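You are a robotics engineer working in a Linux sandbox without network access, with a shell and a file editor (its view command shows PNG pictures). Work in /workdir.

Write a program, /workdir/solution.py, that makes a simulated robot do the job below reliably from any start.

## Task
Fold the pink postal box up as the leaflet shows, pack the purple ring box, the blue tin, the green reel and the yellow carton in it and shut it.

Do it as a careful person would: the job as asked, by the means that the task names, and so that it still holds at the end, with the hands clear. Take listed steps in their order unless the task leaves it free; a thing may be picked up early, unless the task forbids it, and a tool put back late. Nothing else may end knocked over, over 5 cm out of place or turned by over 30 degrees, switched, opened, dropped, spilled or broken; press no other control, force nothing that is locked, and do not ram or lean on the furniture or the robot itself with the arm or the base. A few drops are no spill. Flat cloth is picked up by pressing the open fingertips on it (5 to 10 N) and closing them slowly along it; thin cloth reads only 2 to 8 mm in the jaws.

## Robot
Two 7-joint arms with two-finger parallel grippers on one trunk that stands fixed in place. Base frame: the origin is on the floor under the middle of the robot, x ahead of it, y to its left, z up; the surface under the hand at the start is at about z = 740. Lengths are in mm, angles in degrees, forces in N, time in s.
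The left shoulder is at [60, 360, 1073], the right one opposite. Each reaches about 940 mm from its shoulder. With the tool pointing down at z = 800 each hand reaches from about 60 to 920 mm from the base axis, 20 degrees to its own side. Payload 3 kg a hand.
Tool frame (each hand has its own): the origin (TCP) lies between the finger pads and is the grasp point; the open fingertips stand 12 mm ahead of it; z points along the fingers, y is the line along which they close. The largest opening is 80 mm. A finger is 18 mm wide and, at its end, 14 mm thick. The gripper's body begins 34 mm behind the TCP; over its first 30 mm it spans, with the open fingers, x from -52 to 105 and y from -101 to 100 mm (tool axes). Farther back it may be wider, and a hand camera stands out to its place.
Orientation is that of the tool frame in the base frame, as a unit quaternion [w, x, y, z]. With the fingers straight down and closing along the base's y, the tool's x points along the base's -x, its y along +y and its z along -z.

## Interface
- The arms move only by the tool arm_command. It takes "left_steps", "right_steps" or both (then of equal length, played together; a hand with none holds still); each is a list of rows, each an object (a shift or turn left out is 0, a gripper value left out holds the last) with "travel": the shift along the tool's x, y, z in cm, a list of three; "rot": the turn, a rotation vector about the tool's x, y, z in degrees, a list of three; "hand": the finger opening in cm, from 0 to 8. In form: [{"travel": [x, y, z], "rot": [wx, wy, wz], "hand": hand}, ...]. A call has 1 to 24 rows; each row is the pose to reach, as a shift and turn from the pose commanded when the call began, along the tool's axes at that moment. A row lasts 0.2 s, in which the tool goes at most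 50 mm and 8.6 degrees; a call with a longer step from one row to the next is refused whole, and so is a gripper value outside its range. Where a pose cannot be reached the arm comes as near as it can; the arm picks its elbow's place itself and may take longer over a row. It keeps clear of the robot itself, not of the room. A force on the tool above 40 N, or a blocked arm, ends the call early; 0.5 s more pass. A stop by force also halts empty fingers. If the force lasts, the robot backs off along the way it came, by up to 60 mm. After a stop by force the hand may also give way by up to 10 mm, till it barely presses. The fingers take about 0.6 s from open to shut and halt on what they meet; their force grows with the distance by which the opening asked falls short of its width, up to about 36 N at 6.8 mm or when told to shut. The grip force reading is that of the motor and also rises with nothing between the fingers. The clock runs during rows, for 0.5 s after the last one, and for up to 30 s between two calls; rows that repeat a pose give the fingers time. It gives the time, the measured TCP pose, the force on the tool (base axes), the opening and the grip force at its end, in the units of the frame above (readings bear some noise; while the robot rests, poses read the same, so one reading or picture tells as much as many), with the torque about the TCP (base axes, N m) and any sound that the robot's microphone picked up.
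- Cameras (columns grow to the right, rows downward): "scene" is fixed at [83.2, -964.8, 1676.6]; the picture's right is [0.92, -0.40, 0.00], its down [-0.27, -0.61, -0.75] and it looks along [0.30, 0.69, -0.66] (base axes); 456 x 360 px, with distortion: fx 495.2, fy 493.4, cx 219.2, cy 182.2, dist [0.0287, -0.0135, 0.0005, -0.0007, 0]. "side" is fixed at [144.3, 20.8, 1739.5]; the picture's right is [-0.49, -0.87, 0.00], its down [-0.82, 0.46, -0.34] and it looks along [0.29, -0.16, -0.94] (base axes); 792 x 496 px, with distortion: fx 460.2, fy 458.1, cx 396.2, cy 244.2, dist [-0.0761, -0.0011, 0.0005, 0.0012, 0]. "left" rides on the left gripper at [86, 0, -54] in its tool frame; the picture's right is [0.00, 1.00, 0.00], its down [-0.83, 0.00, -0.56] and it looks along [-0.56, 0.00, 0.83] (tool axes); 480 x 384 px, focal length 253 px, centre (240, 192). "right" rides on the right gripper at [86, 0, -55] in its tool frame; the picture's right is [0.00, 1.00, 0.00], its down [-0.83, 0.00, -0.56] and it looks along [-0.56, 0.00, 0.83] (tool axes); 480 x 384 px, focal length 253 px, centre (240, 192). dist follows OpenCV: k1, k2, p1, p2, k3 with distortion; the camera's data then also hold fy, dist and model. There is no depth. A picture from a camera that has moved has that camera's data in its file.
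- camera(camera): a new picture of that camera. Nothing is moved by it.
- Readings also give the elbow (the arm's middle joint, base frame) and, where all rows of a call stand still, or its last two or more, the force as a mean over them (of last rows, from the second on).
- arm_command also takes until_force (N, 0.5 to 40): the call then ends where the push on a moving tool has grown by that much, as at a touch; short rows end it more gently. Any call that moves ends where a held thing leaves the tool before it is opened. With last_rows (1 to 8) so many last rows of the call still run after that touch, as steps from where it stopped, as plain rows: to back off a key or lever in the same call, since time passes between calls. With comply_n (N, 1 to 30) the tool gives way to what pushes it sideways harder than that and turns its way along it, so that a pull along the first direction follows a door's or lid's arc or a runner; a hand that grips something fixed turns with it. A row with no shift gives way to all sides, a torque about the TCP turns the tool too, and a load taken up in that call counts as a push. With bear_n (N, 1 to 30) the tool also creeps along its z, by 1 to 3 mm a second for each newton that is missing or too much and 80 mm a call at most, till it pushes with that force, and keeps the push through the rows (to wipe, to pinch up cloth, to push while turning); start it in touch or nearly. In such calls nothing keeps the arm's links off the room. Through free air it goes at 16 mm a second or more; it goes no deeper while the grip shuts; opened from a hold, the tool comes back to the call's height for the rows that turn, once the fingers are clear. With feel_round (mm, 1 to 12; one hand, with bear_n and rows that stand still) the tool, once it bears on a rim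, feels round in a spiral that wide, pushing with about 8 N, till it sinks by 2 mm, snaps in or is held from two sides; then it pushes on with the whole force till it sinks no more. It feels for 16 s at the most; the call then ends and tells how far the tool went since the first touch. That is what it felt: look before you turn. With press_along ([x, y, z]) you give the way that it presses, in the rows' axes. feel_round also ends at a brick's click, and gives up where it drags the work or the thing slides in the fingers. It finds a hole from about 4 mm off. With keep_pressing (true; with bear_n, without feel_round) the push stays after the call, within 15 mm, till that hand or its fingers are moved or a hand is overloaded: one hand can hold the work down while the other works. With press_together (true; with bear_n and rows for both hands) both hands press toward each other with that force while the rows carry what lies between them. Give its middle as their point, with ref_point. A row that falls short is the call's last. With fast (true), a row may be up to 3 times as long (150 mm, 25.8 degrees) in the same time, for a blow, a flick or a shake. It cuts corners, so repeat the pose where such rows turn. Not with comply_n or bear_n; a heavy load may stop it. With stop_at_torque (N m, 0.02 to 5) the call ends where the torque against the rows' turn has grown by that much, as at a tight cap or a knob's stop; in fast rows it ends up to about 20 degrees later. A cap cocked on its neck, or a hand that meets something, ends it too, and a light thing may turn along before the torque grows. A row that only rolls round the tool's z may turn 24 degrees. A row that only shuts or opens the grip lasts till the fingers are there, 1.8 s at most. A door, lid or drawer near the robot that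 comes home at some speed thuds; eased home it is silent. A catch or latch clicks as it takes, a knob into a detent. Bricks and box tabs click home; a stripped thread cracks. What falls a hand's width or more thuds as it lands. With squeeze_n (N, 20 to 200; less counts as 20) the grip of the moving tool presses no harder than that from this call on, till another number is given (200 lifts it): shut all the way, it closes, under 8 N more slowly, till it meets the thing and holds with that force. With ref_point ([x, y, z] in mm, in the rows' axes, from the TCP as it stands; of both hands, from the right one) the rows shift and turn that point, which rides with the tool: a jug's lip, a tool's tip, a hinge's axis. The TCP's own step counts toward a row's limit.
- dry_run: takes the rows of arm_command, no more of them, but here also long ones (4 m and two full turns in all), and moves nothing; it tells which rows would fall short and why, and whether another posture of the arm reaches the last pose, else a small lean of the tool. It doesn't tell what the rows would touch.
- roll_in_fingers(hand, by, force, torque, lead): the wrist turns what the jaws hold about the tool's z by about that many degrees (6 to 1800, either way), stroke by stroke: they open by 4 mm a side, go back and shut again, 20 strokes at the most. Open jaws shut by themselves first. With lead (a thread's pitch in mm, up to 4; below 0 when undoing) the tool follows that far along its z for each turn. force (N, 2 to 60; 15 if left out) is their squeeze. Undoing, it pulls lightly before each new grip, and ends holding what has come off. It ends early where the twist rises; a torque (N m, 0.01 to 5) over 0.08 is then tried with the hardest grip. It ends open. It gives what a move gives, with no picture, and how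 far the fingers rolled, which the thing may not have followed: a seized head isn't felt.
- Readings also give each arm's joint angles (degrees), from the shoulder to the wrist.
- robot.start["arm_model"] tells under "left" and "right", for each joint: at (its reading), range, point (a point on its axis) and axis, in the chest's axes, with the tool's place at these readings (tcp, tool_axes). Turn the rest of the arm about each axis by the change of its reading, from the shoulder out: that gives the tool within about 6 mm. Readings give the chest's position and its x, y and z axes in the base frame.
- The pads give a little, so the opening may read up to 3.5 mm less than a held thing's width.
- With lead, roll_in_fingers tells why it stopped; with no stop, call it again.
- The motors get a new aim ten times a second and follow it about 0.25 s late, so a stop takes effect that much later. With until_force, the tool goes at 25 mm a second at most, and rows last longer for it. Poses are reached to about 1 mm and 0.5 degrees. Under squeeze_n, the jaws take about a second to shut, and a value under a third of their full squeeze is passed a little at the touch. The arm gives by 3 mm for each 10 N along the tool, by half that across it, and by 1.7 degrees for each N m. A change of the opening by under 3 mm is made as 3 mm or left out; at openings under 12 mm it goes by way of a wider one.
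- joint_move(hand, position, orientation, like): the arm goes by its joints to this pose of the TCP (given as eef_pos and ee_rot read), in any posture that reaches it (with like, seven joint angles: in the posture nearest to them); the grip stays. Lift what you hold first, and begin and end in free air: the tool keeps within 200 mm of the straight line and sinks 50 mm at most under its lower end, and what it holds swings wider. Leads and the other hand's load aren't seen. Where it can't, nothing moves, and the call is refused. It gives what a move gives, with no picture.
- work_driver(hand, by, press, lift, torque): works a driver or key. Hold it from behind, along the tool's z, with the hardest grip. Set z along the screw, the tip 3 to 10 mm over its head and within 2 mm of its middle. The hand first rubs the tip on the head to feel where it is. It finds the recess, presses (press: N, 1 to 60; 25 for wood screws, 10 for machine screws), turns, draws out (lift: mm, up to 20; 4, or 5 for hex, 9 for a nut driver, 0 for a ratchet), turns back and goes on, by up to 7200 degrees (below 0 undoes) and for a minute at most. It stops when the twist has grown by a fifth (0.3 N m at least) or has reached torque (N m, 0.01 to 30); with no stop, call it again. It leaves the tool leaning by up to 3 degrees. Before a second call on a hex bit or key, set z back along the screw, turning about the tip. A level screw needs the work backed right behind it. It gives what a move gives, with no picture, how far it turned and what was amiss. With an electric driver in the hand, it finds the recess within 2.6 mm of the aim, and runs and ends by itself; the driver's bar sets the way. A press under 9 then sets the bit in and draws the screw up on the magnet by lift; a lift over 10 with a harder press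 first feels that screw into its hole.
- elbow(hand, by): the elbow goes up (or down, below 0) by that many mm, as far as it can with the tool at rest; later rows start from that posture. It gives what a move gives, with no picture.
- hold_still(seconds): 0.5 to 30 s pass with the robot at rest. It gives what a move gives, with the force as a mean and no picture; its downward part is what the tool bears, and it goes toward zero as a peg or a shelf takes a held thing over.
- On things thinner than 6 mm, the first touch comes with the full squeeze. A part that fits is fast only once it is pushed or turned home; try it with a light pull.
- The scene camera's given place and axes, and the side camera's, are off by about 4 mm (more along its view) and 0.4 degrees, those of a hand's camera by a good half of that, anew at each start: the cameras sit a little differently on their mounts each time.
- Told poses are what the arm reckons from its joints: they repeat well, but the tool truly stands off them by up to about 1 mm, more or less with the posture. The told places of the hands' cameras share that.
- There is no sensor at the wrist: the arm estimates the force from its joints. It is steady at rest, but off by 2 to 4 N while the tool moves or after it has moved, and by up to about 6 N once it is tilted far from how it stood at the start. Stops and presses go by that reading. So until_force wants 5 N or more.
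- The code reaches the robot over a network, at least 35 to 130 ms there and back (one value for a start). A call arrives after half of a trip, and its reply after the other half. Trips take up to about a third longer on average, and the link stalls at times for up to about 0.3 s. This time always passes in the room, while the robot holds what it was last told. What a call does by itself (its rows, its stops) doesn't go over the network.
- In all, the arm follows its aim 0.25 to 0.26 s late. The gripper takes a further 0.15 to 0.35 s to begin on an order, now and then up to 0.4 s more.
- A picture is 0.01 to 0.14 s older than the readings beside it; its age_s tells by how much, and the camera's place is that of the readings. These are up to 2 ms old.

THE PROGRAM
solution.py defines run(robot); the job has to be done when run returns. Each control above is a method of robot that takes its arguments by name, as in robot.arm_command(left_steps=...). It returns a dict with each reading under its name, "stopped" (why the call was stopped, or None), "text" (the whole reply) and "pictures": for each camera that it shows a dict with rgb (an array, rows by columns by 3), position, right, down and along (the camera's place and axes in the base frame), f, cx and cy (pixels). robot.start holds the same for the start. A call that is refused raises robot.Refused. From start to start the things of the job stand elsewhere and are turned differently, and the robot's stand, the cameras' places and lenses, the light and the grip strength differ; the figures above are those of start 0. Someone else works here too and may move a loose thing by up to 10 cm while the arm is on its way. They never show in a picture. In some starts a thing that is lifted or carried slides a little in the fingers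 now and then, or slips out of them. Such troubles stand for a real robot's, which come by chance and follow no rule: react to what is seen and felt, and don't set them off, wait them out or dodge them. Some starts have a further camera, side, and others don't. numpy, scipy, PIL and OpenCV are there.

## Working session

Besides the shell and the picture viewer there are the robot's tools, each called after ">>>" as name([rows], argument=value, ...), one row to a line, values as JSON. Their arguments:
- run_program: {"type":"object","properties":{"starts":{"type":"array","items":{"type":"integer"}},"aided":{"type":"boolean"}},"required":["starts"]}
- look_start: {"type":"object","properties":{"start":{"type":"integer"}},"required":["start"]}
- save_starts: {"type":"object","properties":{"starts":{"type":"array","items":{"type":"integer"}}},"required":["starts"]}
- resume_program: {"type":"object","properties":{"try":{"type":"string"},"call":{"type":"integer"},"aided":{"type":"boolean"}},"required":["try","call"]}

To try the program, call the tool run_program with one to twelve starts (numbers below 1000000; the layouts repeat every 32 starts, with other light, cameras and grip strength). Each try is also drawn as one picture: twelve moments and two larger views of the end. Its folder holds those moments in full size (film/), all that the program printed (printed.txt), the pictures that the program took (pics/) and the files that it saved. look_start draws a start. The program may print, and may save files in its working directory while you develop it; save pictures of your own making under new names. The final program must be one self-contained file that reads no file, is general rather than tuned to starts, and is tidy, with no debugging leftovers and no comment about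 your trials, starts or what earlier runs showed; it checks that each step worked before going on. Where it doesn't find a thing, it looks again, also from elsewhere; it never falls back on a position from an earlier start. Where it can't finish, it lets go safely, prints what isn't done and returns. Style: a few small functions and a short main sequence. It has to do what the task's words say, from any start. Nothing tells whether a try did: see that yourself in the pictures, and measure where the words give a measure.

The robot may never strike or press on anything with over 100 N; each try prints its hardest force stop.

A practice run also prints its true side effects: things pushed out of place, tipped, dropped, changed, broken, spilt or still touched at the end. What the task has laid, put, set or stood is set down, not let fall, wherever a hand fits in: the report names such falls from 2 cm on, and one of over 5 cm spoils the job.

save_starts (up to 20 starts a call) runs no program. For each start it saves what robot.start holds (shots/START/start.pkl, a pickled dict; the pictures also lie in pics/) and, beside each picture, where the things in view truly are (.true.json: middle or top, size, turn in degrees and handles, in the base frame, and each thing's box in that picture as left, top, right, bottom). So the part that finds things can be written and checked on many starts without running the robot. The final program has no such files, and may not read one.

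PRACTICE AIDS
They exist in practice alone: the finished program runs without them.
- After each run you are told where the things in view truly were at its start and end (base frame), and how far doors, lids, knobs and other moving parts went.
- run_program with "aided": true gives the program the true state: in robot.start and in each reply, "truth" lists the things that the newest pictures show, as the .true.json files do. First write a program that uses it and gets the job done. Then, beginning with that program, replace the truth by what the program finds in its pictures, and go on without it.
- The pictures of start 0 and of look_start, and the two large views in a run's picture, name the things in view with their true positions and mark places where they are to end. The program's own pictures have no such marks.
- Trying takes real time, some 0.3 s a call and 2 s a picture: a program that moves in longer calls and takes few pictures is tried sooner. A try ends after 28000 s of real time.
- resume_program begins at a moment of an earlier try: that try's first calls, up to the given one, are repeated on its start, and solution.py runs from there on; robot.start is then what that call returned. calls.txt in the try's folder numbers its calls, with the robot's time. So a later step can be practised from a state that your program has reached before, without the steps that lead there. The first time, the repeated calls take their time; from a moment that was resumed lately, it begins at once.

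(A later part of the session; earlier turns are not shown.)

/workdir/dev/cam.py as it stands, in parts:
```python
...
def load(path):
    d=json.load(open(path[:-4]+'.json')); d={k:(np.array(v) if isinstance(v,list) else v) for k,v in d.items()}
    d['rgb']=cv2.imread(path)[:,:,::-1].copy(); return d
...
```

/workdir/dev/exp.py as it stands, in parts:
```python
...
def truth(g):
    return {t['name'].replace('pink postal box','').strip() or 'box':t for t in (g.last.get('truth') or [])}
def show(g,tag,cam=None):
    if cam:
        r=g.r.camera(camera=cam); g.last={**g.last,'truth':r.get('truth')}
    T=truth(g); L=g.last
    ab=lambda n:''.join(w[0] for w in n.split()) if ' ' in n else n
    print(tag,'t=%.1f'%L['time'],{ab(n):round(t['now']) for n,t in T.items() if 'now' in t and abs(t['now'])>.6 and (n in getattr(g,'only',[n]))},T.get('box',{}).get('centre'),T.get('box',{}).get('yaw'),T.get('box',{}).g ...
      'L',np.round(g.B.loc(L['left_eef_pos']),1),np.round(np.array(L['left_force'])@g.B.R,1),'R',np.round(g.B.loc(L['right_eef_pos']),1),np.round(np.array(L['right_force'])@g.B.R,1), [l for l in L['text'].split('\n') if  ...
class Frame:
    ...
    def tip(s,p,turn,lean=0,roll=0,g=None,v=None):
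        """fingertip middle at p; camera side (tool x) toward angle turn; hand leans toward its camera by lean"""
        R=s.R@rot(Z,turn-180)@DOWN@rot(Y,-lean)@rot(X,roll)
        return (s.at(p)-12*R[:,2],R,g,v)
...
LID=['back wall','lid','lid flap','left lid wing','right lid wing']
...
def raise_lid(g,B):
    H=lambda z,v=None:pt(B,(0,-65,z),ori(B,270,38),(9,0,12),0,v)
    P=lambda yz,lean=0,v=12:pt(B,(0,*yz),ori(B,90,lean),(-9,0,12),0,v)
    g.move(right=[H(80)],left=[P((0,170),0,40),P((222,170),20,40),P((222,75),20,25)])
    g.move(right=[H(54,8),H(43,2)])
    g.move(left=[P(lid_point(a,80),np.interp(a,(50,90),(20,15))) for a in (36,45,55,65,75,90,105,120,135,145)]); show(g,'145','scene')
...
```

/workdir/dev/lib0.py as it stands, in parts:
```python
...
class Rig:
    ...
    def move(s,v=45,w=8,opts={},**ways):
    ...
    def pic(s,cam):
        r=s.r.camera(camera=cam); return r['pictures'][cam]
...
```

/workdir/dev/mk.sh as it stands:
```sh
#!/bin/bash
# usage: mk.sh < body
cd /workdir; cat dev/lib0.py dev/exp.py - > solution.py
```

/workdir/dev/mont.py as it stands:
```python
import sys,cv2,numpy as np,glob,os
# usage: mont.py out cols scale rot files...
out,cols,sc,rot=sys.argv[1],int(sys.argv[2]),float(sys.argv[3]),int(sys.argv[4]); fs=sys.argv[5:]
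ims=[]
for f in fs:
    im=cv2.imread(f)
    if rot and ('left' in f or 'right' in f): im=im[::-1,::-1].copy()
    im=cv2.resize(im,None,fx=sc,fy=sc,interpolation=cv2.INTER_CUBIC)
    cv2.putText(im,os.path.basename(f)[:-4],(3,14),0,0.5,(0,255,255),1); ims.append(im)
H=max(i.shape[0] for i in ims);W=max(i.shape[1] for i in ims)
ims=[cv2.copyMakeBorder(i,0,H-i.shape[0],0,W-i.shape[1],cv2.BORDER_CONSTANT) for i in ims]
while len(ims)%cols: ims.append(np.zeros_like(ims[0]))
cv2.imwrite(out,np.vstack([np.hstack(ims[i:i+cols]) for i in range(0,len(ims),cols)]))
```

View /workdir/runs/041_start22/film.png

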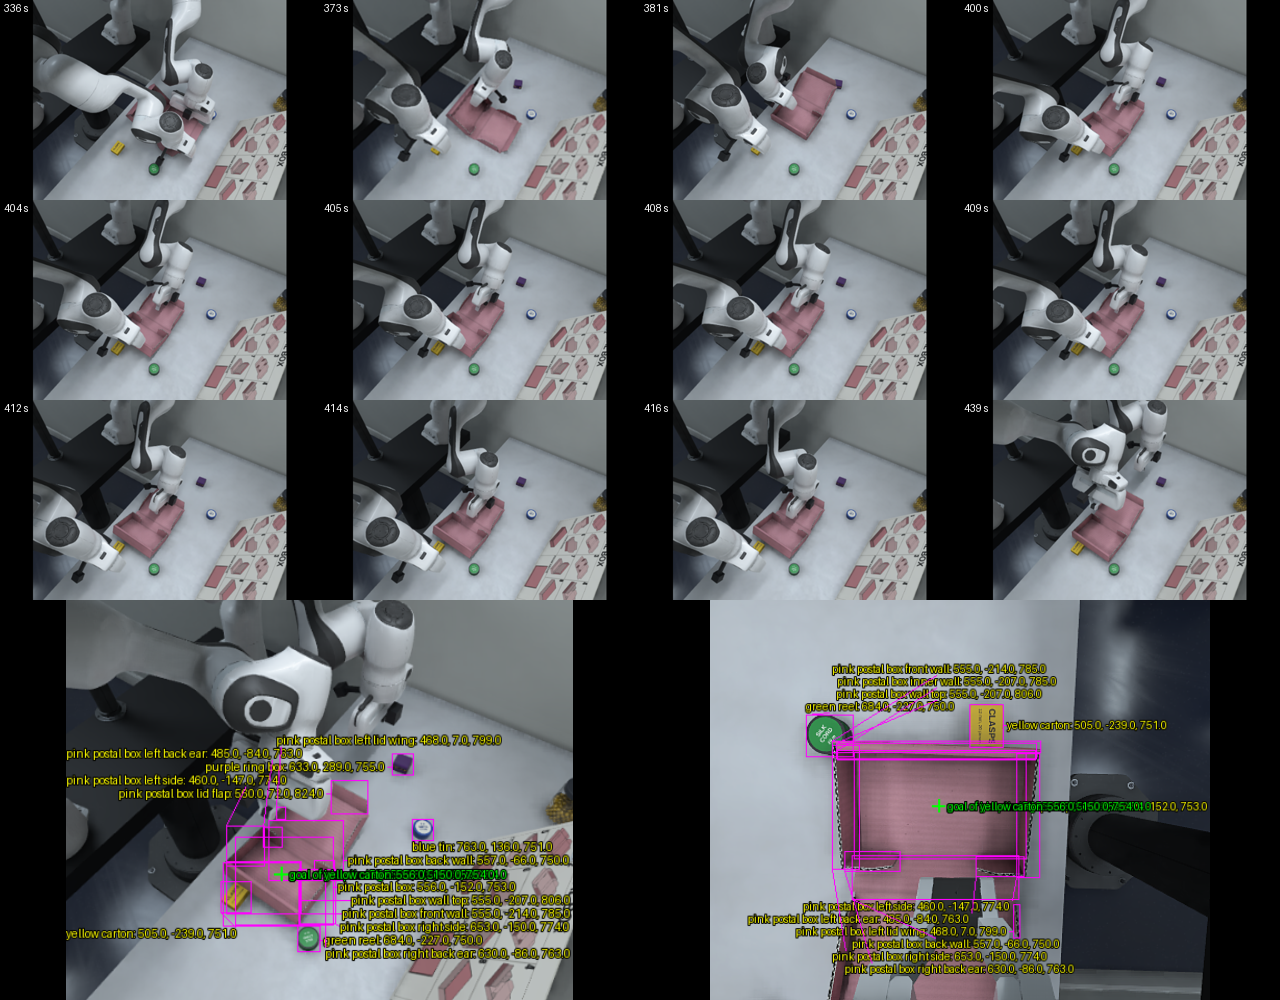

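```bash
cd /workdir; for r in 038 039 040; do echo == $r; cat runs/${r}_start22/printed.txt | cut -c1-220; done; cat shots/22/pics/000_scene.true.json | python3 -c "
import json,sys
d=json.load(sys.stdin)
d=d if isinstance(d,list) else d.get('things',d)
for t in d: print({k:v for k,v in t.items() if k not in('box',)})
" | cut -c1-330
```

```text
== 038
turned t=418.2 {'llw': 98, 'bw': 36} [540.0, -23.0, 741.0] 0.0 0 L [-96.1   0.5  92. ] [ 0.6 -3.2 -0.3] R [ -36.1 -250.   161.7] [-0.9  0.8 -0.8] []
0 t=421.9 {'lf': 99, 'rlw': 98, 'llw': 98} [540.0, -23.0, 741.0] 0.0 0 L [ -0.6 233.8  84.4] [-0.4 -3.1  0.5] R [ -0.5 -64.4  95.5] [-2.1  0.2 -2.3] []
held t=424.6 {'lf': 99, 'rlw': 98, 'llw': 98} [540.0, -23.0, 741.0] 0.0 0 L [ -0.6 234.3  84. ] [ 0.  -3.2  0. ] R [ -0.6 -63.8  61. ] [-2.  -0.3  7.6] []
55 t=426.9 {'lf': 99, 'lid': 2, 'rlw': 98, 'llw': 98} [540.0, -24.0, 741.0] 0.0 0 L [ -0.1 174.9 124.4] [0.7 0.7 1. ] R [ -0.2 -64.3  61.1] [-2.  -0.6  7. ] []
75 t=428.9 {'lf': 99, 'lid': 5, 'llw': 98, 'rlw': 98} [540.0, -24.0, 742.0] 0.0 0 L [ -0.1 121.6 149.4] [-1.3 -2.  -0.1] R [ -0.1 -64.4  61.2] [-1.9 -0.9  7.2] []
105 t=431.0 {'lf': 99, 'lid': 12, 'llw': 98, 'rlw': 98} [540.0, -24.0, 743.0] 0.0 1 L [  0.3  52.4 151. ] [-1.7 -1.6  0.7] R [ -0.1 -64.9  61.5] [-2.1 -2.   7.6] []
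135 t=433.0 {'lid': 44, 'lf': 99, 'llw': 98, 'rlw': 98, 'bw': 91} [541.0, -24.0, 742.0] 0.0 0 L [  0.    8.7 126.7] [-1.2 -1.6  2. ] R [  0.3 -64.4  61.2] [-1.4 -0.6  7.4] []
145 t=434.2 {'lid': 54, 'lf': 99, 'llw': 98, 'rlw': 98, 'bw': 91} [541.0, -24.0, 742.0] 0.0 0 L [  0.1  -2.9 113.4] [ 0.2 -1.8  1.7] R [  0.3 -64.5  61.2] [-1.5 -0.7  7.6] []
NOTE ['left hand out of reach, approached as far as the arm can: row 1 (row 1: the arm would meet the other arm; short by 3.0 mm and 0.0 degrees)']
155 t=438.4 {'lid': 55, 'lf': 99, 'llw': 98, 'rlw': 98, 'bw': 91} [541.0, -23.0, 742.0] 0.0 1 L [  0.7  -3.4 112.6] [-0.6 -1.9  0.8] R [  0.1 -82.4  37.4] [ 0.6 -1.8 -1.6] []
NOTE ['left hand out of reach, approached as far as the arm can: row 1 (row 1: the arm would meet the other arm; short by 5.0 mm and 0.0 degrees)']
162 t=439.4 {'lid': 55, 'lf': 99, 'llw': 98, 'rlw': 98, 'bw': 91} [541.0, -23.0, 742.0] 0.0 1 L [  0.7  -3.4 112.7] [-0.6 -2.   0.8] R [  0.1 -82.4  37.4] [ 0.5 -1.6 -1.6] []
NOTE ['left hand out of reach, approached as far as the arm can: row 1 (row 1: the arm would meet the other arm; short by 5.0 mm and 0.0 degrees)']
168 t=440.3 {'lid': 55, 'lf': 99, 'llw': 98, 'rlw': 98, 'bw': 91} [541.0, -23.0, 742.0] 0.0 1 L [  0.7  -3.4 112.7] [-0.8 -1.9  0.8] R [  0.1 -82.4  37.4] [ 0.6 -1.5 -1.6] []
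NOTE ['left hand out of reach, approached as far as the arm can: row 1 (row 1: the arm would meet the other arm; short by 5.0 mm and 0.0 degrees)']
174 t=441.3 {'lid': 55, 'lf': 99, 'llw': 98, 'rlw': 98, 'bw': 91} [541.0, -23.0, 742.0] 0.0 1 L [  0.7  -3.4 112.7] [-0.5 -2.   0.8] R [  0.1 -82.4  37.4] [ 0.7 -1.5 -1.6] []
NOTE ['left hand out of reach, approached as far as the arm can: row 1 (row 1: the arm would meet the other arm; short by 5.0 mm and 0.0 degrees)']
180 t=442.3 {'lid': 55, 'lf': 99, 'llw': 98, 'rlw': 98, 'bw': 91} [541.0, -23.0, 742.0] 0.0 1 L [  0.7  -3.4 112.6] [-0.9 -2.   0.7] R [  0.1 -82.4  37.4] [ 0.6 -1.6 -1.7] []
NOTE ['left hand out of reach, approached as far as the arm can: row 1 (row 1: the arm would meet the other arm; short by 4.0 mm and 0.0 degrees)']
183 t=443.3 {'lid': 55, 'lf': 99, 'llw': 98, 'rlw': 98, 'bw': 91} [541.0, -23.0, 742.0] 0.0 1 L [  0.7  -3.4 112.7] [-0.8 -1.8  0.8] R [  0.1 -82.4  37.4] [ 0.8 -1.5 -1.7] []
NOTE ['left hand out of reach, approached as far as the arm can: row 1 (row 1: the arm would meet the other arm; short by 5.0 mm and 0.0 degrees)']
186 t=444.3 {'lid': 55, 'lf': 99, 'llw': 98, 'rlw': 98, 'bw': 91} [541.0, -23.0, 742.0] 0.0 1 L [  0.7  -3.4 112.6] [-0.7 -1.9  0.7] R [  0.1 -82.4  37.4] [ 0.6 -1.6 -1.6] []
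NOTE ['left hand out of reach, approached as far as the arm can: row 2 (row 2: the arm would meet the other arm; short by 6.0 mm and 0.0 degrees)']
NOTE ['left hand out of reach, approached as far as the arm can: row 1 (row 1: the arm would meet the other arm; short by 44.0 mm and 0.0 degrees)']
170 t=448.9 {'lid': 55, 'lf': 99, 'llw': 98, 'rlw': 98, 'bw': 91} [541.0, -23.0, 742.0] 0.0 1 L [  0.7  -3.4 112.7] [-0.7 -1.9  1. ] R [  0.1 -82.4  37.4] [ 0.8 -1.6 -1.6] []
NOTE ['left hand out of reach, approached as far as the arm can: row 1 (row 1: the arm would meet the other arm; short by 8.0 mm and 0.0 degrees)']
150 t=449.8 {'lid': 55, 'lf': 99, 'llw': 98, 'rlw': 98, 'bw': 91} [541.0, -23.0, 742.0] 0.0 1 L [  0.7  -3.4 112.7] [-0.7 -1.8  1. ] R [  0.1 -82.4  37.4] [ 0.6 -1.6 -1.6] []
== 039
145 t=431.4 {'lid': 54, 'lf': 99, 'llw': 98, 'rlw': 98, 'bw': 91} [540.0, -23.0, 744.0] 0.0 2 L [  0.3  -1.1 112. ] [-0.2 -1.8  0.6] R [  0.3 -65.8  60.8] [-1.1 -1.6  6.9] []
155 t=435.2 {'lid': 60, 'lf': 99, 'rlw': 98, 'llw': 98, 'bw': 91} [540.0, -35.0, 741.0] -1.0 0 L [  0.2 -11.1  99. ] [-1.2 -3.1  3.4] R [   0.  -168.2   85. ] [-0.4  1.1 -0.6] []
162 t=436.6 {'lid': 68, 'lf': 99, 'bw': 91, 'llw': 98, 'rlw': 98} [541.0, -36.0, 741.0] -1.0 0 L [  0.7 -15.3  87.5] [ 1.5 -2.6  3.3] R [   0.1 -168.2   85. ] [-0.4  1.1 -0.7] []
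168 t=438.0 {'lid': 75, 'lf': 99, 'bw': 91, 'llw': 98, 'rlw': 98} [540.0, -36.0, 741.0] -1.0 0 L [  0.3 -18.2  77.7] [-0.6 -0.1  3.6] R [   0.  -168.2   85.1] [-0.4  1.1 -0.6] []
174 t=439.4 {'lid': 82, 'lf': 99, 'bw': 91, 'llw': 98, 'rlw': 98} [541.0, -36.0, 741.0] -1.0 0 L [  0.7 -20.2  67.9] [0.  1.  3.7] R [   0.  -168.2   85. ] [-0.5  1.1 -0.6] []
180 t=440.8 {'lid': 91, 'lf': 99, 'bw': 91, 'llw': 98, 'rlw': 98} [541.0, -36.0, 741.0] -1.0 0 L [  1.2 -20.8  58.1] [-0.5 -0.7  5.7] R [   0.1 -168.2   85. ] [-0.5  1.1 -0.5] []
183 t=442.0 {'lid': 93, 'lf': 99, 'bw': 91, 'llw': 98, 'rlw': 98} [541.0, -36.0, 741.0] -1.0 0 L [  0.7 -20.8  55.4] [-2.8  0.4 11.6] R [  -0.1 -168.2   85.1] [-0.4  1.1 -0.5] []
186 t=443.1 {'lid': 93, 'lf': 99, 'bw': 91, 'llw': 98, 'rlw': 98} [541.0, -36.0, 741.0] -1.0 0 L [  0.7 -20.8  55.2] [-4.   0.9 20.1] R [  -0.2 -168.1   85.2] [-0.4  1.2 -0.6] []
170 t=448.6 {'lid': 82, 'lf': 99, 'bw': 86, 'llw': 98, 'rlw': 98} [540.0, -39.0, 741.0] -1.0 0 L [  0.2 -19.3  74.2] [-1.  -1.2  0.4] R [   0.1 -168.2   85. ] [-0.3  1.  -0.6] []
150 t=450.2 {'lid': 64, 'lf': 99, 'llw': 98, 'rlw': 98, 'bw': 80} [540.0, -46.0, 741.0] 0.0 0 L [  0.1  -7.  106.1] [ 0.2 -2.6 -0.1] R [   0.1 -168.2   85. ] [-0.3  1.1 -0.6] []
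== 040
0 t=338.9 {'llw': 14, 'rlw': 15, 'lf': 15, 'bw': 37} [514.0, -24.0, 782.0] -88.0 37 L [-110.3  182.4  102. ] [ 1.4 -2.   0.3] R [113.  183.4 102.2] [ 0.1 -0.  -3. ] []
flap t=350.6 {'llw': 14, 'rlw': 15, 'lf': 138, 'bw': 37} [513.0, -23.0, 782.0] -88.0 37 L [-58.4 160.2  15.8] [-1.5 -8.  16.3] R [ 54.7 190.3  27.8] [0.4 3.9 3. ] []
wings t=364.5 {'llw': 121, 'rlw': 120, 'lf': 77, 'bw': 37} [512.0, -23.0, 781.0] -88.0 37 L [-91.2 184.2  34.5] [-2.8 -0.8  2. ] R [ 90.5 183.8  34.1] [ 3.  -1.   0.8] []
off t=367.5 {'llw': 67, 'rlw': 67, 'lf': 77, 'bw': 37} [512.0, -23.0, 781.0] -88.0 37 L [-136.9  183.1  102. ] [ 1.1 -1.8  0.9] R [137.  183.  101.7] [-1.4 -0.5 -1.3] []
turned t=380.9 {'llw': 67, 'bw': 36, 'lf': 77} [559.0, -24.0, 741.0] 0.0 0 L [-96.8  -2.8  91.5] [-1.1 -1.2  0. ] R [ -48.1 -251.   161.8] [-1.2  1.   0. ] []
145 t=394.0 {'lid': 44, 'lf': 77, 'bw': 91, 'rlw': 65, 'llw': 64} [560.0, -35.0, 741.0] -1.0 0 L [  0.9  14.7 107.3] [-0.5  1.3  9.4] R [ -0.1 -64.5  57.4] [-1.2 -0.1 -2.5] []
ready t=396.0 {'lid': 45, 'lf': 77, 'bw': 91, 'rlw': 60, 'llw': 60} [560.0, -35.0, 741.0] -1.0 0 L [  0.8  13.9 106.2] [-2.5  1.2 10.2] R [ -0.5 -94.2  63.3] [-1.5  1.1 -2.5] []
155 t=397.4 {'lid': 47, 'lf': 77, 'bw': 91, 'rlw': 54, 'llw': 52} [561.0, -39.0, 741.0] -1.0 0 L [  2.    7.3 103.9] [-3.9  5.9 28. ] R [  0.1 -88.7  65.4] [-1.   0.4 -1.5] []
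161 t=398.8 {'lid': 59, 'lf': 82, 'bw': 91, 'llw': 30, 'rlw': 30} [561.0, -39.0, 741.0] -1.0 0 L [ 0.5  2.3 89.1] [-2.1 -0.3 14. ] R [  0.9 -79.2  64. ] [-0.6 -4.3 -5.6] []
162 t=400.0 {'lid': 58, 'lf': 91, 'bw': 91, 'llw': 31, 'rlw': 31} [561.0, -39.0, 741.0] -1.0 0 L [ 0.7  3.1 89.8] [-5.7  3.4 19.9] R [  1.4 -73.8  62.3] [ 0.3 -7.3 -7.9] []
168 t=401.1 {'lid': 60, 'lf': 88, 'bw': 91, 'llw': 29, 'rlw': 29} [561.0, -39.0, 741.0] -1.0 0 L [ 0.8  2.3 88.2] [-10.7  11.6  34.9] R [  1.  -76.5  60.2] [  0.9  -9.5 -15.6] []
174 t=404.2 {'lid': 79, 'bw': 91, 'lf': 61, 'llw': 1} [561.0, -36.0, 741.0] -1.0 0 L [-0.3 -2.7 68.6] [ 0.9 -3.4  7.1] R [   0.3 -184.1   82.9] [-1.9  1.2 -1.4] []
180 t=405.4 {'lid': 85, 'bw': 91, 'lf': 38, 'llw': -9} [561.0, -36.0, 741.0] -1.0 0 L [ 0.  -3.6 63.5] [-3.4 -1.4 16.8] R [   0.1 -184.    83. ] [-1.9  1.4 -1.2] []
183 t=406.3 {'lid': 86, 'bw': 91, 'lf': 28, 'llw': -11} [561.0, -36.0, 741.0] -1.0 0 L [ 0.  -3.5 62.7] [-4.4 -1.7 23.5] R [   0.  -184.    83.1] [-1.9  1.5 -1.3] []
187 t=407.5 {'lid': 87, 'bw': 91, 'lf': 6, 'llw': -14} [561.0, -36.0, 741.0] -1.0 0 L [-0.1 -3.5 61. ] [-6.4 -0.5 31.5] R [  -0.1 -184.    83.2] [-1.8  1.4 -1.4] []
170 t=412.7 {'lid': 78, 'bw': 90, 'lf': 29, 'llw': 3} [560.0, -35.0, 741.0] -1.0 0 L [ 0.  -0.2 70.6] [ 0.6 -1.3  1.7] R [   0.4 -184.    82.9] [-1.9  1.6 -1.4] []
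150 t=414.2 {'lid': 69, 'lf': 29, 'bw': 74, 'llw': 5, 'rlw': 5} [560.0, -50.0, 741.0] -1.0 0 L [-0.4  9.8 95.8] [-2.1 -1.8 -0.1] R [   0.4 -184.    82.8] [-2.   1.7 -1.6] []
{'name': 'pink postal box', 'centre': [580.0, -26.0, 741.0], 'size': [193.0, 133.0, 3.0], 'yaw': -88.0, 'tilt': 0, 'foot_top_z': [740.0, 743.0]}
{'name': 'purple ring box', 'centre': [626.0, 265.0, 755.0], 'size': [42.0, 42.0, 30.0], 'yaw': -69.0, 'tilt': 0, 'foot_top_z': [740.0, 770.0]}
{'name': 'pink postal box inside', 'top': [581.0, -26.0, 743.0], 'size': [166.0, 96.0], 'yaw': -88.0}
{'name': 'blue tin', 'centre': [763.0, 136.0, 751.0], 'size': [45.0, 45.0, 23.0], 'yaw': -147.0, 'tilt': 0, 'foot_top_z': [740.0, 763.0]}
{'name': 'green reel', 'centre': [684.0, -227.0, 750.0], 'size': [44.0, 44.0, 20.0], 'yaw': -128.0, 'tilt': 0, 'foot_top_z': [740.0, 760.0]}
{'name': 'yellow carton', 'centre': [505.0, -239.0, 751.0], 'size': [50.0, 36.0, 22.0], 'yaw': 91.0, 'tilt': 0, 'foot_top_z': [740.0, 762.0]}
{'name': 'pink postal box right front ear', 'centre': [494.0, -147.0, 741.0], 'handles': [[473.0, -144.0, 741.0]], 'moves': 'turns', 'axis': [-0.04, 1.0, 0.0], 'pivot': [521.0, -147.0, 741.0], 'now': -0.0, 'shut_open': [90.0, 0.0]}
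{'name': 'pink postal box right side', 'centre': [584.0, -144.0, 741.0], 'moves': 'turns', 'axis': [-1.0, -0.04, 0.0], 'pivot': [584.0, -122.0, 741.0], 'now': 0.0, 'shut_open': [90.0, 0.0]}
{'name': 'pink postal box left back ear', 'centre': [662.0, 96.0, 741.0], 'handles': [[681.0, 88.0, 741.0]], 'moves': 'turns', 'axis': [0.04, -1.0, 0.0], 'pivot': [638.0, 95.0, 741.0], 'now': 0.0, 'shut_open': [90.0, 0.0]}
{'name': 'pink postal box left side', 'centre': [575.0, 92.0, 741.0], 'moves': 'turns', 'axis': [1.0, 0.04, 0.0], 'pivot': [576.0, 71.0, 741.0], 'now': 0.0, 'shut_open': [90.0, 0.0]}
{'name': 'pink postal box left lid wing', 'centre': [749.0, 89.0, 741.0], 'handles': [[758.0, 101.0, 741.0]], 'moves': 'turns', 'axis': [1.0, 0.04, 0.0], 'pivot': [747.0, 73.0, 741.0], 'now': 0.0, 'shut_open': [90.0, 0.0]}
{'name': 'pink postal box right back ear', 'centre': [672.0, -140.0, 741.0], 'handles': [[690.0, -135.0, 741.0]], 'moves': 'turns', 'axis': [0.04, -1.0, 0.0], 'pivot': [648.0, -142.0, 741.0], 'now': 0.0, 'shut_open': [90.0, 0.0]}
{'name': 'pink postal box left front ear', 'centre': [485.0, 88.0, 741.0], 'handles': [[464.0, 79.0, 741.0]], 'moves': 'turns', 'axis': [-0.04, 1.0, 0.0], 'pivot': [512.0, 90.0, 741.0], 'now': -0.0, 'shut_open': [90.0, 0.0]}
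{'name': 'pink postal box front wall', 'centre': [491.0, -29.0, 741.0], 'moves': 'turns', 'axis': [-0.04, 1.0, 0.0], 'pivot': [513.0, -28.0, 741.0], 'now': -0.0, 'shut_open': [90.0, 0.0]}
{'name': 'pink postal box wall top', 'centre': [467.0, -30.0, 741.0], 'moves': 'turns', 'axis': [-0.04, 1.0, 0.0], 'pivot': [470.0, -30.0, 741.0], 'now': -0.0, 'shut_open': [90.0, 0.0]}
{'name': 'pink postal box inner wall', 'centre': [442.0, -31.0, 741.0], 'handles': [[429.0, -32.0, 741.0]], 'moves': 'turns', 'axis': [-0.04, 1.0, 0.0], 'pivot': [463.0, -30.0, 741.0], 'now': 0.0, 'shut_open': [90.0, 0.0]}
```

```bash
cd /workdir; ls runs/040_start22 runs/040_start22/film | head -30; sed -n '/^def run/,$p' solution.py; sed -n 170,178p runs/041_start22/calls.txt; python3 - <<'E'
import json
d=json.load(open('shots/22/pics/000_scene.true.json'))
d=d if isinstance(d,list) else d.get('things',d)
for t in d:
    if 'lid' in t['name'] or 'back wall' in t['name']: print({k:v for k,v in t.items() if k not in('box',)})
E
```

```text
runs/040_start22:
calls.txt
film
film.png
pics
printed.txt
solution.py

runs/040_start22/film:
00_336s.png
01_355s.png
02_381s.png
03_394s.png
04_396s.png
05_399s.png
06_400s.png
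07_404s.png
08_405s.png
09_406s.png
10_414s.png
11_414s.png
def run(robot):
    g=Rig(robot); B=g.B=Frame((501.5,-25,740),-87.7); g.only=LID; show(g,'0','right')
    crease_flap(g,B,108); crease_wings(g,B,174); rock_turn(g,B); B=g.B; raise2(g,B)
    T=lambda yz,v=5,lean=35:pt(B,(0,*yz),ori(B,270,lean),(-9,0,12),0,v)
    g.move(right=[T((-58,64)),T((-95,70),15),T(flap_point(28,45,24)+[-8,8],15)]); show(g,'ready','scene')
    for lam,f,r in ((27,60,24),(25,80,22),(23,100,21),(21,112,20),(16,112,19),(12,108,16)):
        g.move(left=[cup(B,lam)],right=[T(flap_point(lam,f,r))]); show(g,'%d %d'%(lam,f),'scene')
    g.move(right=[T((-90,58),10),T((-170,70),20)]); show(g,'off','scene')
    for lam in (5,0,-3):
        g.move(left=[cup(B,lam)]); show(g,'%d'%lam,'scene')
    wait(g,2)
    g.move(left=[cup(B,8,back=6),cup(B,8,back=8,down=-70,v=15)]); show(g,'free','scene')
    for i in range(3): wait(g,5); show(g,'wait')
    g.move(right=[cam_pose(B.at(0,0,40),[0,.5,-1],260,[-1,0,0])],left=[B.tip((0,250,150),180)]); g.pic('right')
170 371.4 s arm_command
171 373.2 s arm_command
172 375.1 s arm_command
173 378.2 s arm_command
174 380.9 s arm_command
175 381.0 s camera
176 384.3 s arm_command
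177 386.9 s arm_command
178 392.4 s arm_command
{'name': 'pink postal box left lid wing', 'centre': [749.0, 89.0, 741.0], 'handles': [[758.0, 101.0, 741.0]], 'moves': 'turns', 'axis': [1.0, 0.04, 0.0], 'pivot': [747.0, 73.0, 741.0], 'now': 0.0, 'shut_open': [90.0, 0.0]}
```

```bash
cd /workdir; sed -n '/^def run/,$p' runs/040_start22/solution.py; python3 - <<'E'
import json,glob
seen=set()
for f in glob.glob('shots/*/pics/*.true.json'):
    d=json.load(open(f))
    d=d if isinstance(d,list) else d.get('things',d)
    for t in d:
        if t['name'] not in seen:
            seen.add(t['name'])
            if 'lid' in t['name'] or 'back wall' in t['name'] or 'postal' not in t['name']: print({k:v for k,v in t.items() if k not in('box',)})
E
```

```text
def run(robot):
    g=Rig(robot); B=g.B=Frame((501.5,-25,740),-87.7); g.only=LID; show(g,'0','right')
    crease_flap(g,B,155); crease_wings(g,B,125); rock_turn(g,B); B=g.B; raise_lid(g,B)
    P=lambda yz,lean=0,v=12:pt(B,(0,*yz),ori(B,90,lean),(-9,0,12),0,v)
    T=lambda y,z,v=5:pt(B,(0,y,z),ori(B,270,42),(-9,0,12),0,v)
    g.move(right=[T(-52,66),T(-80,60,10)]); show(g,'ready','scene')
    for a,y in ((155,-75),(161,-62),(162,-56),(168,-57)):
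        g.move(left=[P(lid_point(a,80),15,5)],right=[T(y,62)]); show(g,'%d'%a,'scene')
    g.move(right=[T(-170,80,20)])
    for a in (174,180,183,187):
        g.move(left=[P(lid_point(a,80),12,5)]); show(g,'%d'%a,'scene')
    wait(g,2)
    g.move(left=[P(lid_point(a,80),12,3) for a in (180,170)]); show(g,'170')
    g.move(left=[P(lid_point(a,80),12,8) for a in (150,)]); show(g,'150','scene')
{'name': 'purple ring box', 'centre': [592.0, 327.0, 755.0], 'size': [42.0, 42.0, 30.0], 'yaw': 3.0, 'tilt': 0, 'foot_top_z': [740.0, 770.0]}
{'name': 'blue tin', 'centre': [767.0, 236.0, 751.0], 'size': [45.0, 45.0, 23.0], 'yaw': 112.0, 'tilt': 0, 'foot_top_z': [740.0, 763.0]}
{'name': 'green reel', 'centre': [799.0, -314.0, 750.0], 'size': [44.0, 44.0, 20.0], 'yaw': -68.0, 'tilt': 0, 'foot_top_z': [740.0, 760.0]}
{'name': 'yellow carton', 'centre': [453.0, -238.0, 751.0], 'size': [50.0, 36.0, 22.0], 'yaw': 45.0, 'tilt': 0, 'foot_top_z': [740.0, 762.0]}
{'name': 'pink postal box right lid wing', 'centre': [623.0, -196.0, 741.0], 'handles': [[620.0, -211.0, 741.0]], 'moves': 'turns', 'axis': [-0.62, 0.79, 0.0], 'pivot': [634.0, -185.0, 741.0], 'now': 0.0, 'shut_open': [90.0, 0.0]}
{'name': 'pink postal box lid', 'centre': [706.0, -128.0, 741.0], 'moves': 'turns', 'axis': [-0.79, -0.62, 0.0], 'pivot': [668.0, -79.0, 741.0], 'now': -0.0, 'shut_open': [90.0, 0.0]}
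{'name': 'pink postal box lid flap', 'centre': [755.0, -189.0, 741.0], 'handles': [[761.0, -197.0, 741.0]], 'moves': 'turns', 'axis': [-0.79, -0.62, 0.0], 'pivot': [744.0, -176.0, 741.0], 'now': 0.0, 'shut_open': [90.0, 0.0]}
{'name': 'pink postal box back wall', 'centre': [699.0, -141.0, 741.0], 'moves': 'turns', 'axis': [-0.41, -0.91, 0.0], 'pivot': [679.0, -132.0, 741.0], 'now': -0.0, 'shut_open': [90.0, 0.0]}
{'name': 'pink postal box left lid wing', 'centre': [720.0, 145.0, 741.0], 'handles': [[726.0, 159.0, 741.0]], 'moves': 'turns', 'axis': [0.96, 0.29, 0.0], 'pivot': [722.0, 129.0, 741.0], 'now': 0.0, 'shut_open': [90.0, 0.0]}
```

```bash
cd /workdir; cat >> dev/exp.py <<'E'
def pack(g,B,me,name,slot):
    g.last={**g.last,'truth':g.r.camera(camera='scene').get('truth')}
    t=truth(g).get(name) or g.known[name]; c=np.array(t['centre']); yaw=t['yaw']
    if 'tin' in name or 'reel' in name: turn=180
    elif 'ring' in name: turn=(yaw-135)%90+135
    else: turn=(yaw+90-90)%180+90
    F=Frame([c[0],c[1],740],0)
    g.move(**{me:[F.tip((0,0,110),turn,g=70)]})
    g.move(**{me:[F.tip((0,0,5),turn,v=25)]})
    g.move(**{me:[F.tip((0,0,5),turn,g=0)]*5},opts={'squeeze_n':20}); w=g.last[me+'_opening']; print(name,w,g.last[me+'_gripper_force'])
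    g.move(**{me:[F.tip((0,0,130),turn,v=30),B.tip((*slot,130),270,v=30),B.tip((*slot,20),270,v=20),B.tip((*slot,8),270,v=4)]})
    g.move(**{me:[B.tip((*slot,8),270,g=w+10)]*3+[B.tip((*slot,130),270,v=25)]}); show(g,'put')
E
dev/mk.sh <<'E'
def run(robot):
    g=Rig(robot); B=g.B=Frame((559.5,-23,740),0); g.only=LID
    g.known={'purple ring box':dict(centre=(626,265,0),yaw=-69),'blue tin':dict(centre=(763,136,0),yaw=0),'green reel':dict(centre=(684,-227,0),yaw=0),'yellow carton':dict(centre=(505,-239,0),yaw=91)}
    g.move(left=[B.tip((-96,0,190),90),B.tip((60,280,190),180)],right=[B.tip((0,-300,190),180)])
    pack(g,B,'left','purple ring box',(-36,26)); pack(g,B,'left','blue tin',(36,24))
    g.move(left=[B.tip((36,24,190),270),B.tip((0,280,190),180)])
    pack(g,B,'right','green reel',(-36,-22)); pack(g,B,'right','yellow carton',(36,-24))
    g.move(right=[B.tip((0,-150,190),270)]); g.pic('right')
    raise_lid(g,B)
E
```

```text
(no output)
```

>>> resume_program(try="041_start22", call=174, aided=true)

```text
start 22: the program ran to its end; ended at 467 s after 35 calls; force stops 0; side effects: none; picture: runs/042_start22/film.png
truly, at the start (base frame, mm): pink postal box middle [580.0, -26.0, 741.0], turned -88.0 degrees; purple ring box middle [626.0, 265.0, 755.0], turned -69.0 degrees; pink postal box inside top [581.0, -26.0, 743.0], turned -88.0 degrees; blue tin middle [763.0, 136.0, 751.0], turned -147.0 degrees; green reel middle [684.0, -227.0, 750.0], turned -128.0 degrees; yellow carton middle [505.0, -239.0, 751.0], turned 91.0 degrees; pink postal box right front ear middle [494.0, -147.0, 741.0], turned to -0.0 degrees (shut 90.0, open 0.0); pink postal box right side middle [584.0, -144.0, 741.0], turned to 0.0 degrees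 (shut 90.0, open 0.0); pink postal box left back ear middle [662.0, 96.0, 741.0], turned to 0.0 degrees (shut 90.0, open 0.0); pink postal box left side middle [575.0, 92.0, 741.0], turned to 0.0 degrees (shut 90.0, open 0.0); pink postal box left lid wing middle [749.0, 89.0, 741.0], turned to 0.0 degrees (shut 90.0, open 0.0); pink postal box right back ear middle [672.0, -140.0, 741.0], turned to 0.0 degrees (shut 90.0, open 0.0); pink postal box left front ear middle [485.0, 88.0, 741.0], turned to -0.0 degrees (shut 90.0, open 0.0); pink postal box front wall middle [491.0, -29.0, 741.0], turned to -0.0 degrees (shut 90.0, open 0.0); pink postal box wall top middle [467.0, -30.0, 741.0], turned to -0.0 degrees (shut 90.0, open 0.0); pink postal box inner wall middle [442.0, -31.0, 741.0], turned to 0.0 degrees (shut 90.0, open 0.0)
truly, at the end (base frame, mm): pink postal box middle [515.0, -231.0, 776.0], turned 10.0 degrees; purple ring box middle [511.0, 43.0, 755.0], turned 6.0 degrees; pink postal box inside top [515.0, -229.0, 776.0], turned 10.0 degrees; blue tin middle [772.0, 139.0, 751.0], turned -158.0 degrees; green reel middle [563.0, -95.0, 753.0], turned -48.0 degrees; yellow carton middle [592.0, -48.0, 765.0], turned 179.0 degrees; pink postal box right lid wing middle [591.0, -51.0, 749.0], turned to 29.2 degrees (shut 90.0, open 0.0); pink postal box right back ear middle [575.0, -153.0, 762.0], turned to 88.2 degrees (shut 90.0, open 0.0); pink postal box lid middle [487.0, -71.0, 742.0], turned to -0.3 degrees (shut 90.0, open 0.0); pink postal box back wall middle [502.0, -153.0, 742.0], turned to 31.3 degrees (shut 90.0, open 0.0); pink postal box lid flap middle [475.0, 0.0, 754.0], turned to 47.8 degrees (shut 90.0, open 0.0); pink postal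 box right side middle [609.0, -203.0, 794.0], turned to 88.9 degrees (shut 90.0, open 0.0); pink postal box left back ear middle [433.0, -179.0, 761.0], turned to 89.0 degrees (shut 90.0, open 0.0); pink postal box left lid wing middle [398.0, -84.0, 757.0], turned to 96.2 degrees (shut 90.0, open 0.0); pink postal box wall top middle [521.0, -262.0, 846.0], turned to 86.3 degrees (shut 90.0, open 0.0); pink postal box front wall middle [523.0, -276.0, 829.0], turned to 89.3 degrees (shut 90.0, open 0.0)
truly, parts that move: pink postal box right front ear turns from 90 (shut) to 0 (open) degrees: -0 at the start, -0 to -0 on the way, -0 at the end; pink postal box right side turns from 90 (shut) to 0 (open) degrees: 0 at the start, 0 to 88.9 on the way, 88.9 at the end; pink postal box left back ear turns from 90 (shut) to 0 (open) degrees: 0 at the start, 0 to 89.1 on the way, 89 at the end; pink postal box left side turns from 90 (shut) to 0 (open) degrees: 0 at the start, 0 to 90.8 on the way, 90.4 at the end; pink postal box left lid wing turns from 90 (shut) to 0 (open) degrees: 0 at the start, 0 to 170 on the way, 96.2 at the end; pink postal box right back ear turns from 90 (shut) to 0 (open) degrees: 0 at the start, 0 to 88.2 on the way, 88.2 at the end; pink postal box left front ear turns from 90 (shut) to 0 (open) degrees: -0 at the start, -0 to -0 on the way, -0 at the end; pink postal box front wall turns from 90 (shut) to 0 (open) degrees: -0 at the start, -0 to 89.3 on the way, 89.3 at the end
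purple ring box 42.0 16.5
put t=399.1 {'lf': 48, 'rlw': 96, 'llw': 96, 'bw': 33} [530.0, -246.0, 750.0] 3.0 7 L [-36.9  25.4 142. ] [ 0.6 -2.6  0.2] R [   0.2 -299.7  201.6] [ 0.1 -0.3 -0.2] []
blue tin 43.9 20.3
STOPPED stopped in row 5 (left hand): the held thing left the tool; the commanded pose is now the measured one
put t=414.4 {'lf': 48, 'rlw': 95, 'llw': 96, 'bw': 33} [530.0, -253.0, 749.0] 3.0 7 L [ 35.5  23.6 142. ] [ 1.2 -1.3  0.6] R [   0.2 -299.7  201.6] [-1.1  0.6 -1.5] []
green reel 43.2 20.1
put t=433.6 {'lf': 48, 'rlw': 95, 'llw': 96, 'bw': 33} [529.0, -244.0, 777.0] 3.0 32 L [  0.  279.5 202.1] [-1.1 -1.6 -0.1] R [-35.9 -21.6 141.9] [-0.6  0.8 -1.5] []
yellow carton 48.6 19.2
put t=450.6 {'rlw': 29, 'lf': 48, 'bw': 31, 'llw': 96} [515.0, -231.0, 776.0] 10.0 31 L [  0.2 279.7 202.3] [-1.4 -1.1 -0.3] R [ 36.5 -23.3 142. ] [-1.6  1.6 -2.3] []
145 t=466.7 {'rlw': 29, 'bw': 31, 'lf': 48, 'llw': 96} [515.0, -231.0, 776.0] 10.0 31 L [ -0.1  13.4 100.9] [ 1.1 -3.   1.3] R [ -0.2 -65.1  58. ] [-0.9  0.  -1.1] []
```

```bash
cd /workdir; python3 dev/mont.py pics/m.png 3 0.8 0 $(ls runs/042_start22/film/*.png | head -6); sed -n 172,184p runs/042_start22/calls.txt; ls runs/042_start22/film
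```

```text
172 375.1 s arm_command
173 378.2 s arm_command
174 380.9 s arm_command
175 384.6 s arm_command
176 384.7 s camera
177 385.9 s arm_command
178 387.6 s arm_command
179 391.0 s arm_command
180 396.6 s arm_command
181 399.1 s arm_command
182 399.2 s camera
183 403.0 s arm_command
184 404.6 s arm_command
00_336s.png
01_354s.png
02_373s.png
03_373s.png
04_385s.png
05_399s.png
06_418s.png
07_434s.png
08_457s.png
09_457s.png
10_467s.png
11_467s.png
```

View /workdir/pics/m.png

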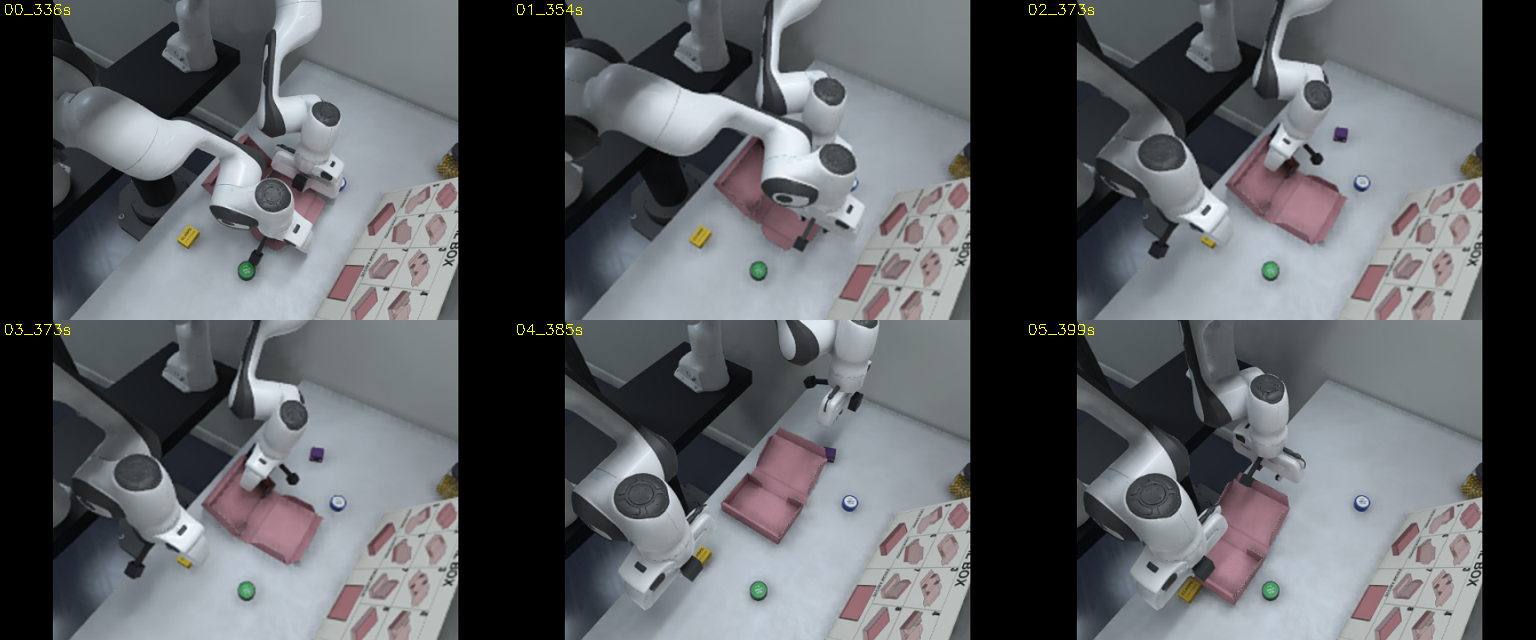

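```bash
cd /workdir; sed -i 's/F.tip((0,0,130),turn,v=30),B.tip((\*slot,130),270,v=30)/F.tip((0,0,175),turn,v=30),B.tip((*slot,175),270,v=30)/; s/\[B.tip((\*slot,130),270,v=25)\]/[B.tip((*slot,175),270,v=25)]/; s/F.tip((0,0,110),turn,g=70)/F.tip((0,0,175),turn,g=70)/' dev/exp.py
dev/mk.sh <<'E'
def run(robot):
    g=Rig(robot); B=g.B=Frame((559.5,-23,740),0); g.only=LID
    g.known={'purple ring box':dict(centre=(626,265,0),yaw=-69),'blue tin':dict(centre=(763,136,0),yaw=0),'green reel':dict(centre=(684,-227,0),yaw=0),'yellow carton':dict(centre=(505,-239,0),yaw=91)}
    g.move(left=[B.tip((-96,0,190),90),B.tip((60,280,190),180)],right=[B.tip((0,-300,190),180)])
    pack(g,B,'left','purple ring box',(-36,26)); pack(g,B,'left','blue tin',(36,24))
    g.move(left=[B.tip((36,24,190),270),B.tip((0,280,190),180)])
    pack(g,B,'right','green reel',(-36,-22)); pack(g,B,'right','yellow carton',(36,-24))
    g.move(right=[B.tip((0,-150,190),270)]); g.pic('right')
    raise_lid(g,B)
E
```

```text
(no output)
```

>>> resume_program(try="041_start22", call=174, aided=true)

```text
start 22: the program ran to its end; ended at 478 s after 37 calls; force stops 0; side effects: postal front is still touched; postal lid is still touched; postal flap is still touched; picture: runs/043_start22/film.png
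truly, at the start (base frame, mm): pink postal box middle [580.0, -26.0, 741.0], turned -88.0 degrees; purple ring box middle [626.0, 265.0, 755.0], turned -69.0 degrees; pink postal box inside top [581.0, -26.0, 743.0], turned -88.0 degrees; blue tin middle [763.0, 136.0, 751.0], turned -147.0 degrees; green reel middle [684.0, -227.0, 750.0], turned -128.0 degrees; yellow carton middle [505.0, -239.0, 751.0], turned 91.0 degrees; pink postal box right front ear middle [494.0, -147.0, 741.0], turned to -0.0 degrees (shut 90.0, open 0.0); pink postal box right side middle [584.0, -144.0, 741.0], turned to 0.0 degrees (shut 90.0, open 0.0); pink postal box left back ear middle [662.0, 96.0, 741.0], turned to 0.0 degrees (shut 90.0, open 0.0); pink postal box left side middle [575.0, 92.0, 741.0], turned to 0.0 degrees (shut 90.0, open 0.0); pink postal box left lid wing middle [749.0, 89.0, 741.0], turned to 0.0 degrees (shut 90.0, open 0.0); pink postal box right back ear middle [672.0, -140.0, 741.0], turned to 0.0 degrees (shut 90.0, open 0.0); pink postal box left front ear middle [485.0, 88.0, 741.0], turned to -0.0 degrees (shut 90.0, open 0.0); pink postal box front wall middle [491.0, -29.0, 741.0], turned to -0.0 degrees (shut 90.0, open 0.0); pink postal box wall top middle [467.0, -30.0, 741.0], turned to -0.0 degrees (shut 90.0, open 0.0); pink postal box inner wall middle [442.0, -31.0, 741.0], turned to 0.0 degrees (shut 90.0, open 0.0)
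truly, at the end (base frame, mm): pink postal box middle [558.0, -124.0, 741.0], turned 0.0 degrees; purple ring box middle [534.0, -79.0, 758.0], turned 0.0 degrees; pink postal box inside top [558.0, -122.0, 743.0], turned 0.0 degrees; blue tin middle [605.0, -82.0, 754.0], turned -56.0 degrees; green reel middle [529.0, -127.0, 753.0], turned -37.0 degrees; yellow carton middle [602.0, -127.0, 754.0], turned -179.0 degrees; pink postal box lid middle [559.0, -22.0, 833.0], turned to 42.6 degrees (shut 90.0, open 0.0); pink postal box lid flap middle [559.0, -35.0, 898.0], turned to 80.7 degrees (shut 90.0, open 0.0); pink postal box back wall middle [559.0, -42.0, 756.0], turned to 43.7 degrees (shut 90.0, open 0.0); pink postal box right back ear middle [631.0, -59.0, 763.0], turned to 86.9 degrees (shut 90.0, open 0.0); pink postal box left back ear middle [487.0, -60.0, 763.0], turned to 88.4 degrees (shut 90.0, open 0.0); pink postal box right lid wing middle [649.0, -38.0, 836.0], turned to 96.1 degrees (shut 90.0, open 0.0); pink postal box left lid wing middle [468.0, -38.0, 836.0], turned to 96.3 degrees (shut 90.0, open 0.0); pink postal box wall top middle [558.0, -187.0, 785.0], turned to 86.3 degrees (shut 90.0, open 0.0); pink postal box inner wall middle [558.0, -184.0, 764.0], turned to 92.7 degrees (shut 90.0, open 0.0); pink postal box front wall middle [558.0, -191.0, 763.0], turned to 89.3 degrees (shut 90.0, open 0.0)
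truly, parts that move: pink postal box right front ear turns from 90 (shut) to 0 (open) degrees: -0 at the start, -0 to -0 on the way, -0 at the end; pink postal box right side turns from 90 (shut) to 0 (open) degrees: 0 at the start, 0 to 88.9 on the way, 88.9 at the end; pink postal box left back ear turns from 90 (shut) to 0 (open) degrees: 0 at the start, 0 to 89.1 on the way, 88.4 at the end; pink postal box left side turns from 90 (shut) to 0 (open) degrees: 0 at the start, 0 to 90.4 on the way, 90.4 at the end; pink postal box left lid wing turns from 90 (shut) to 0 (open) degrees: 0 at the start, 0 to 96.3 on the way, 96.3 at the end; pink postal box right back ear turns from 90 (shut) to 0 (open) degrees: 0 at the start, 0 to 88.2 on the way, 86.9 at the end; pink postal box left front ear turns from 90 (shut) to 0 (open) degrees: -0 at the start, -0 to 89.6 on the way, 89.6 at the end; pink postal box front wall turns from 90 (shut) to 0 (open) degrees: -0 at the start, -0 to 89.3 on the way, 89.3 at the end
purple ring box 42.0 16.5
put t=401.8 {'llw': 96, 'lf': 48, 'bw': 36, 'rlw': 96} [546.0, -42.0, 741.0] -1.0 0 L [-37.3  25.6 186.5] [-0.7 -1.6 -1.9] R [   0.5 -300.1  202.1] [-1.8  1.   0. ] []
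blue tin 43.9 20.6
put t=420.4 {'rlw': 96, 'lf': 48, 'bw': 36, 'llw': 96} [551.0, -42.0, 741.0] -2.0 0 L [ 35.8  23.4 188.3] [-3.5 -1.8  0.4] R [   0.4 -300.1  202.2] [-3.1  2.7 -0.7] []
green reel 43.2 20.0
put t=442.2 {'lf': 48, 'llw': 96, 'bw': 36} [551.0, -42.0, 741.0] -2.0 0 L [ -0.2 278.8 202.8] [-0.1 -3.1 -0.3] R [-36.7 -21.9 187.7] [-1.1  0.1 -1.8] []
yellow carton 48.6 19.4
put t=460.4 {'lf': 48, 'rlw': 96, 'bw': 36} [555.0, -42.0, 741.0] -1.0 0 L [  0.1 278.9 203. ] [-0.1 -1.1 -0.1] R [ 35.3 -24.3 186.8] [-0.5  1.  -1.8] []
145 t=477.6 {'lid': 43, 'lf': 81, 'bw': 44, 'rlw': 96, 'llw': 96} [558.0, -124.0, 741.0] 0.0 0 L [  1.1  14.  105.5] [ 0.8  2.3 10.2] R [ -0.4 -65.4  58. ] [-0.9  0.   1. ] []
```

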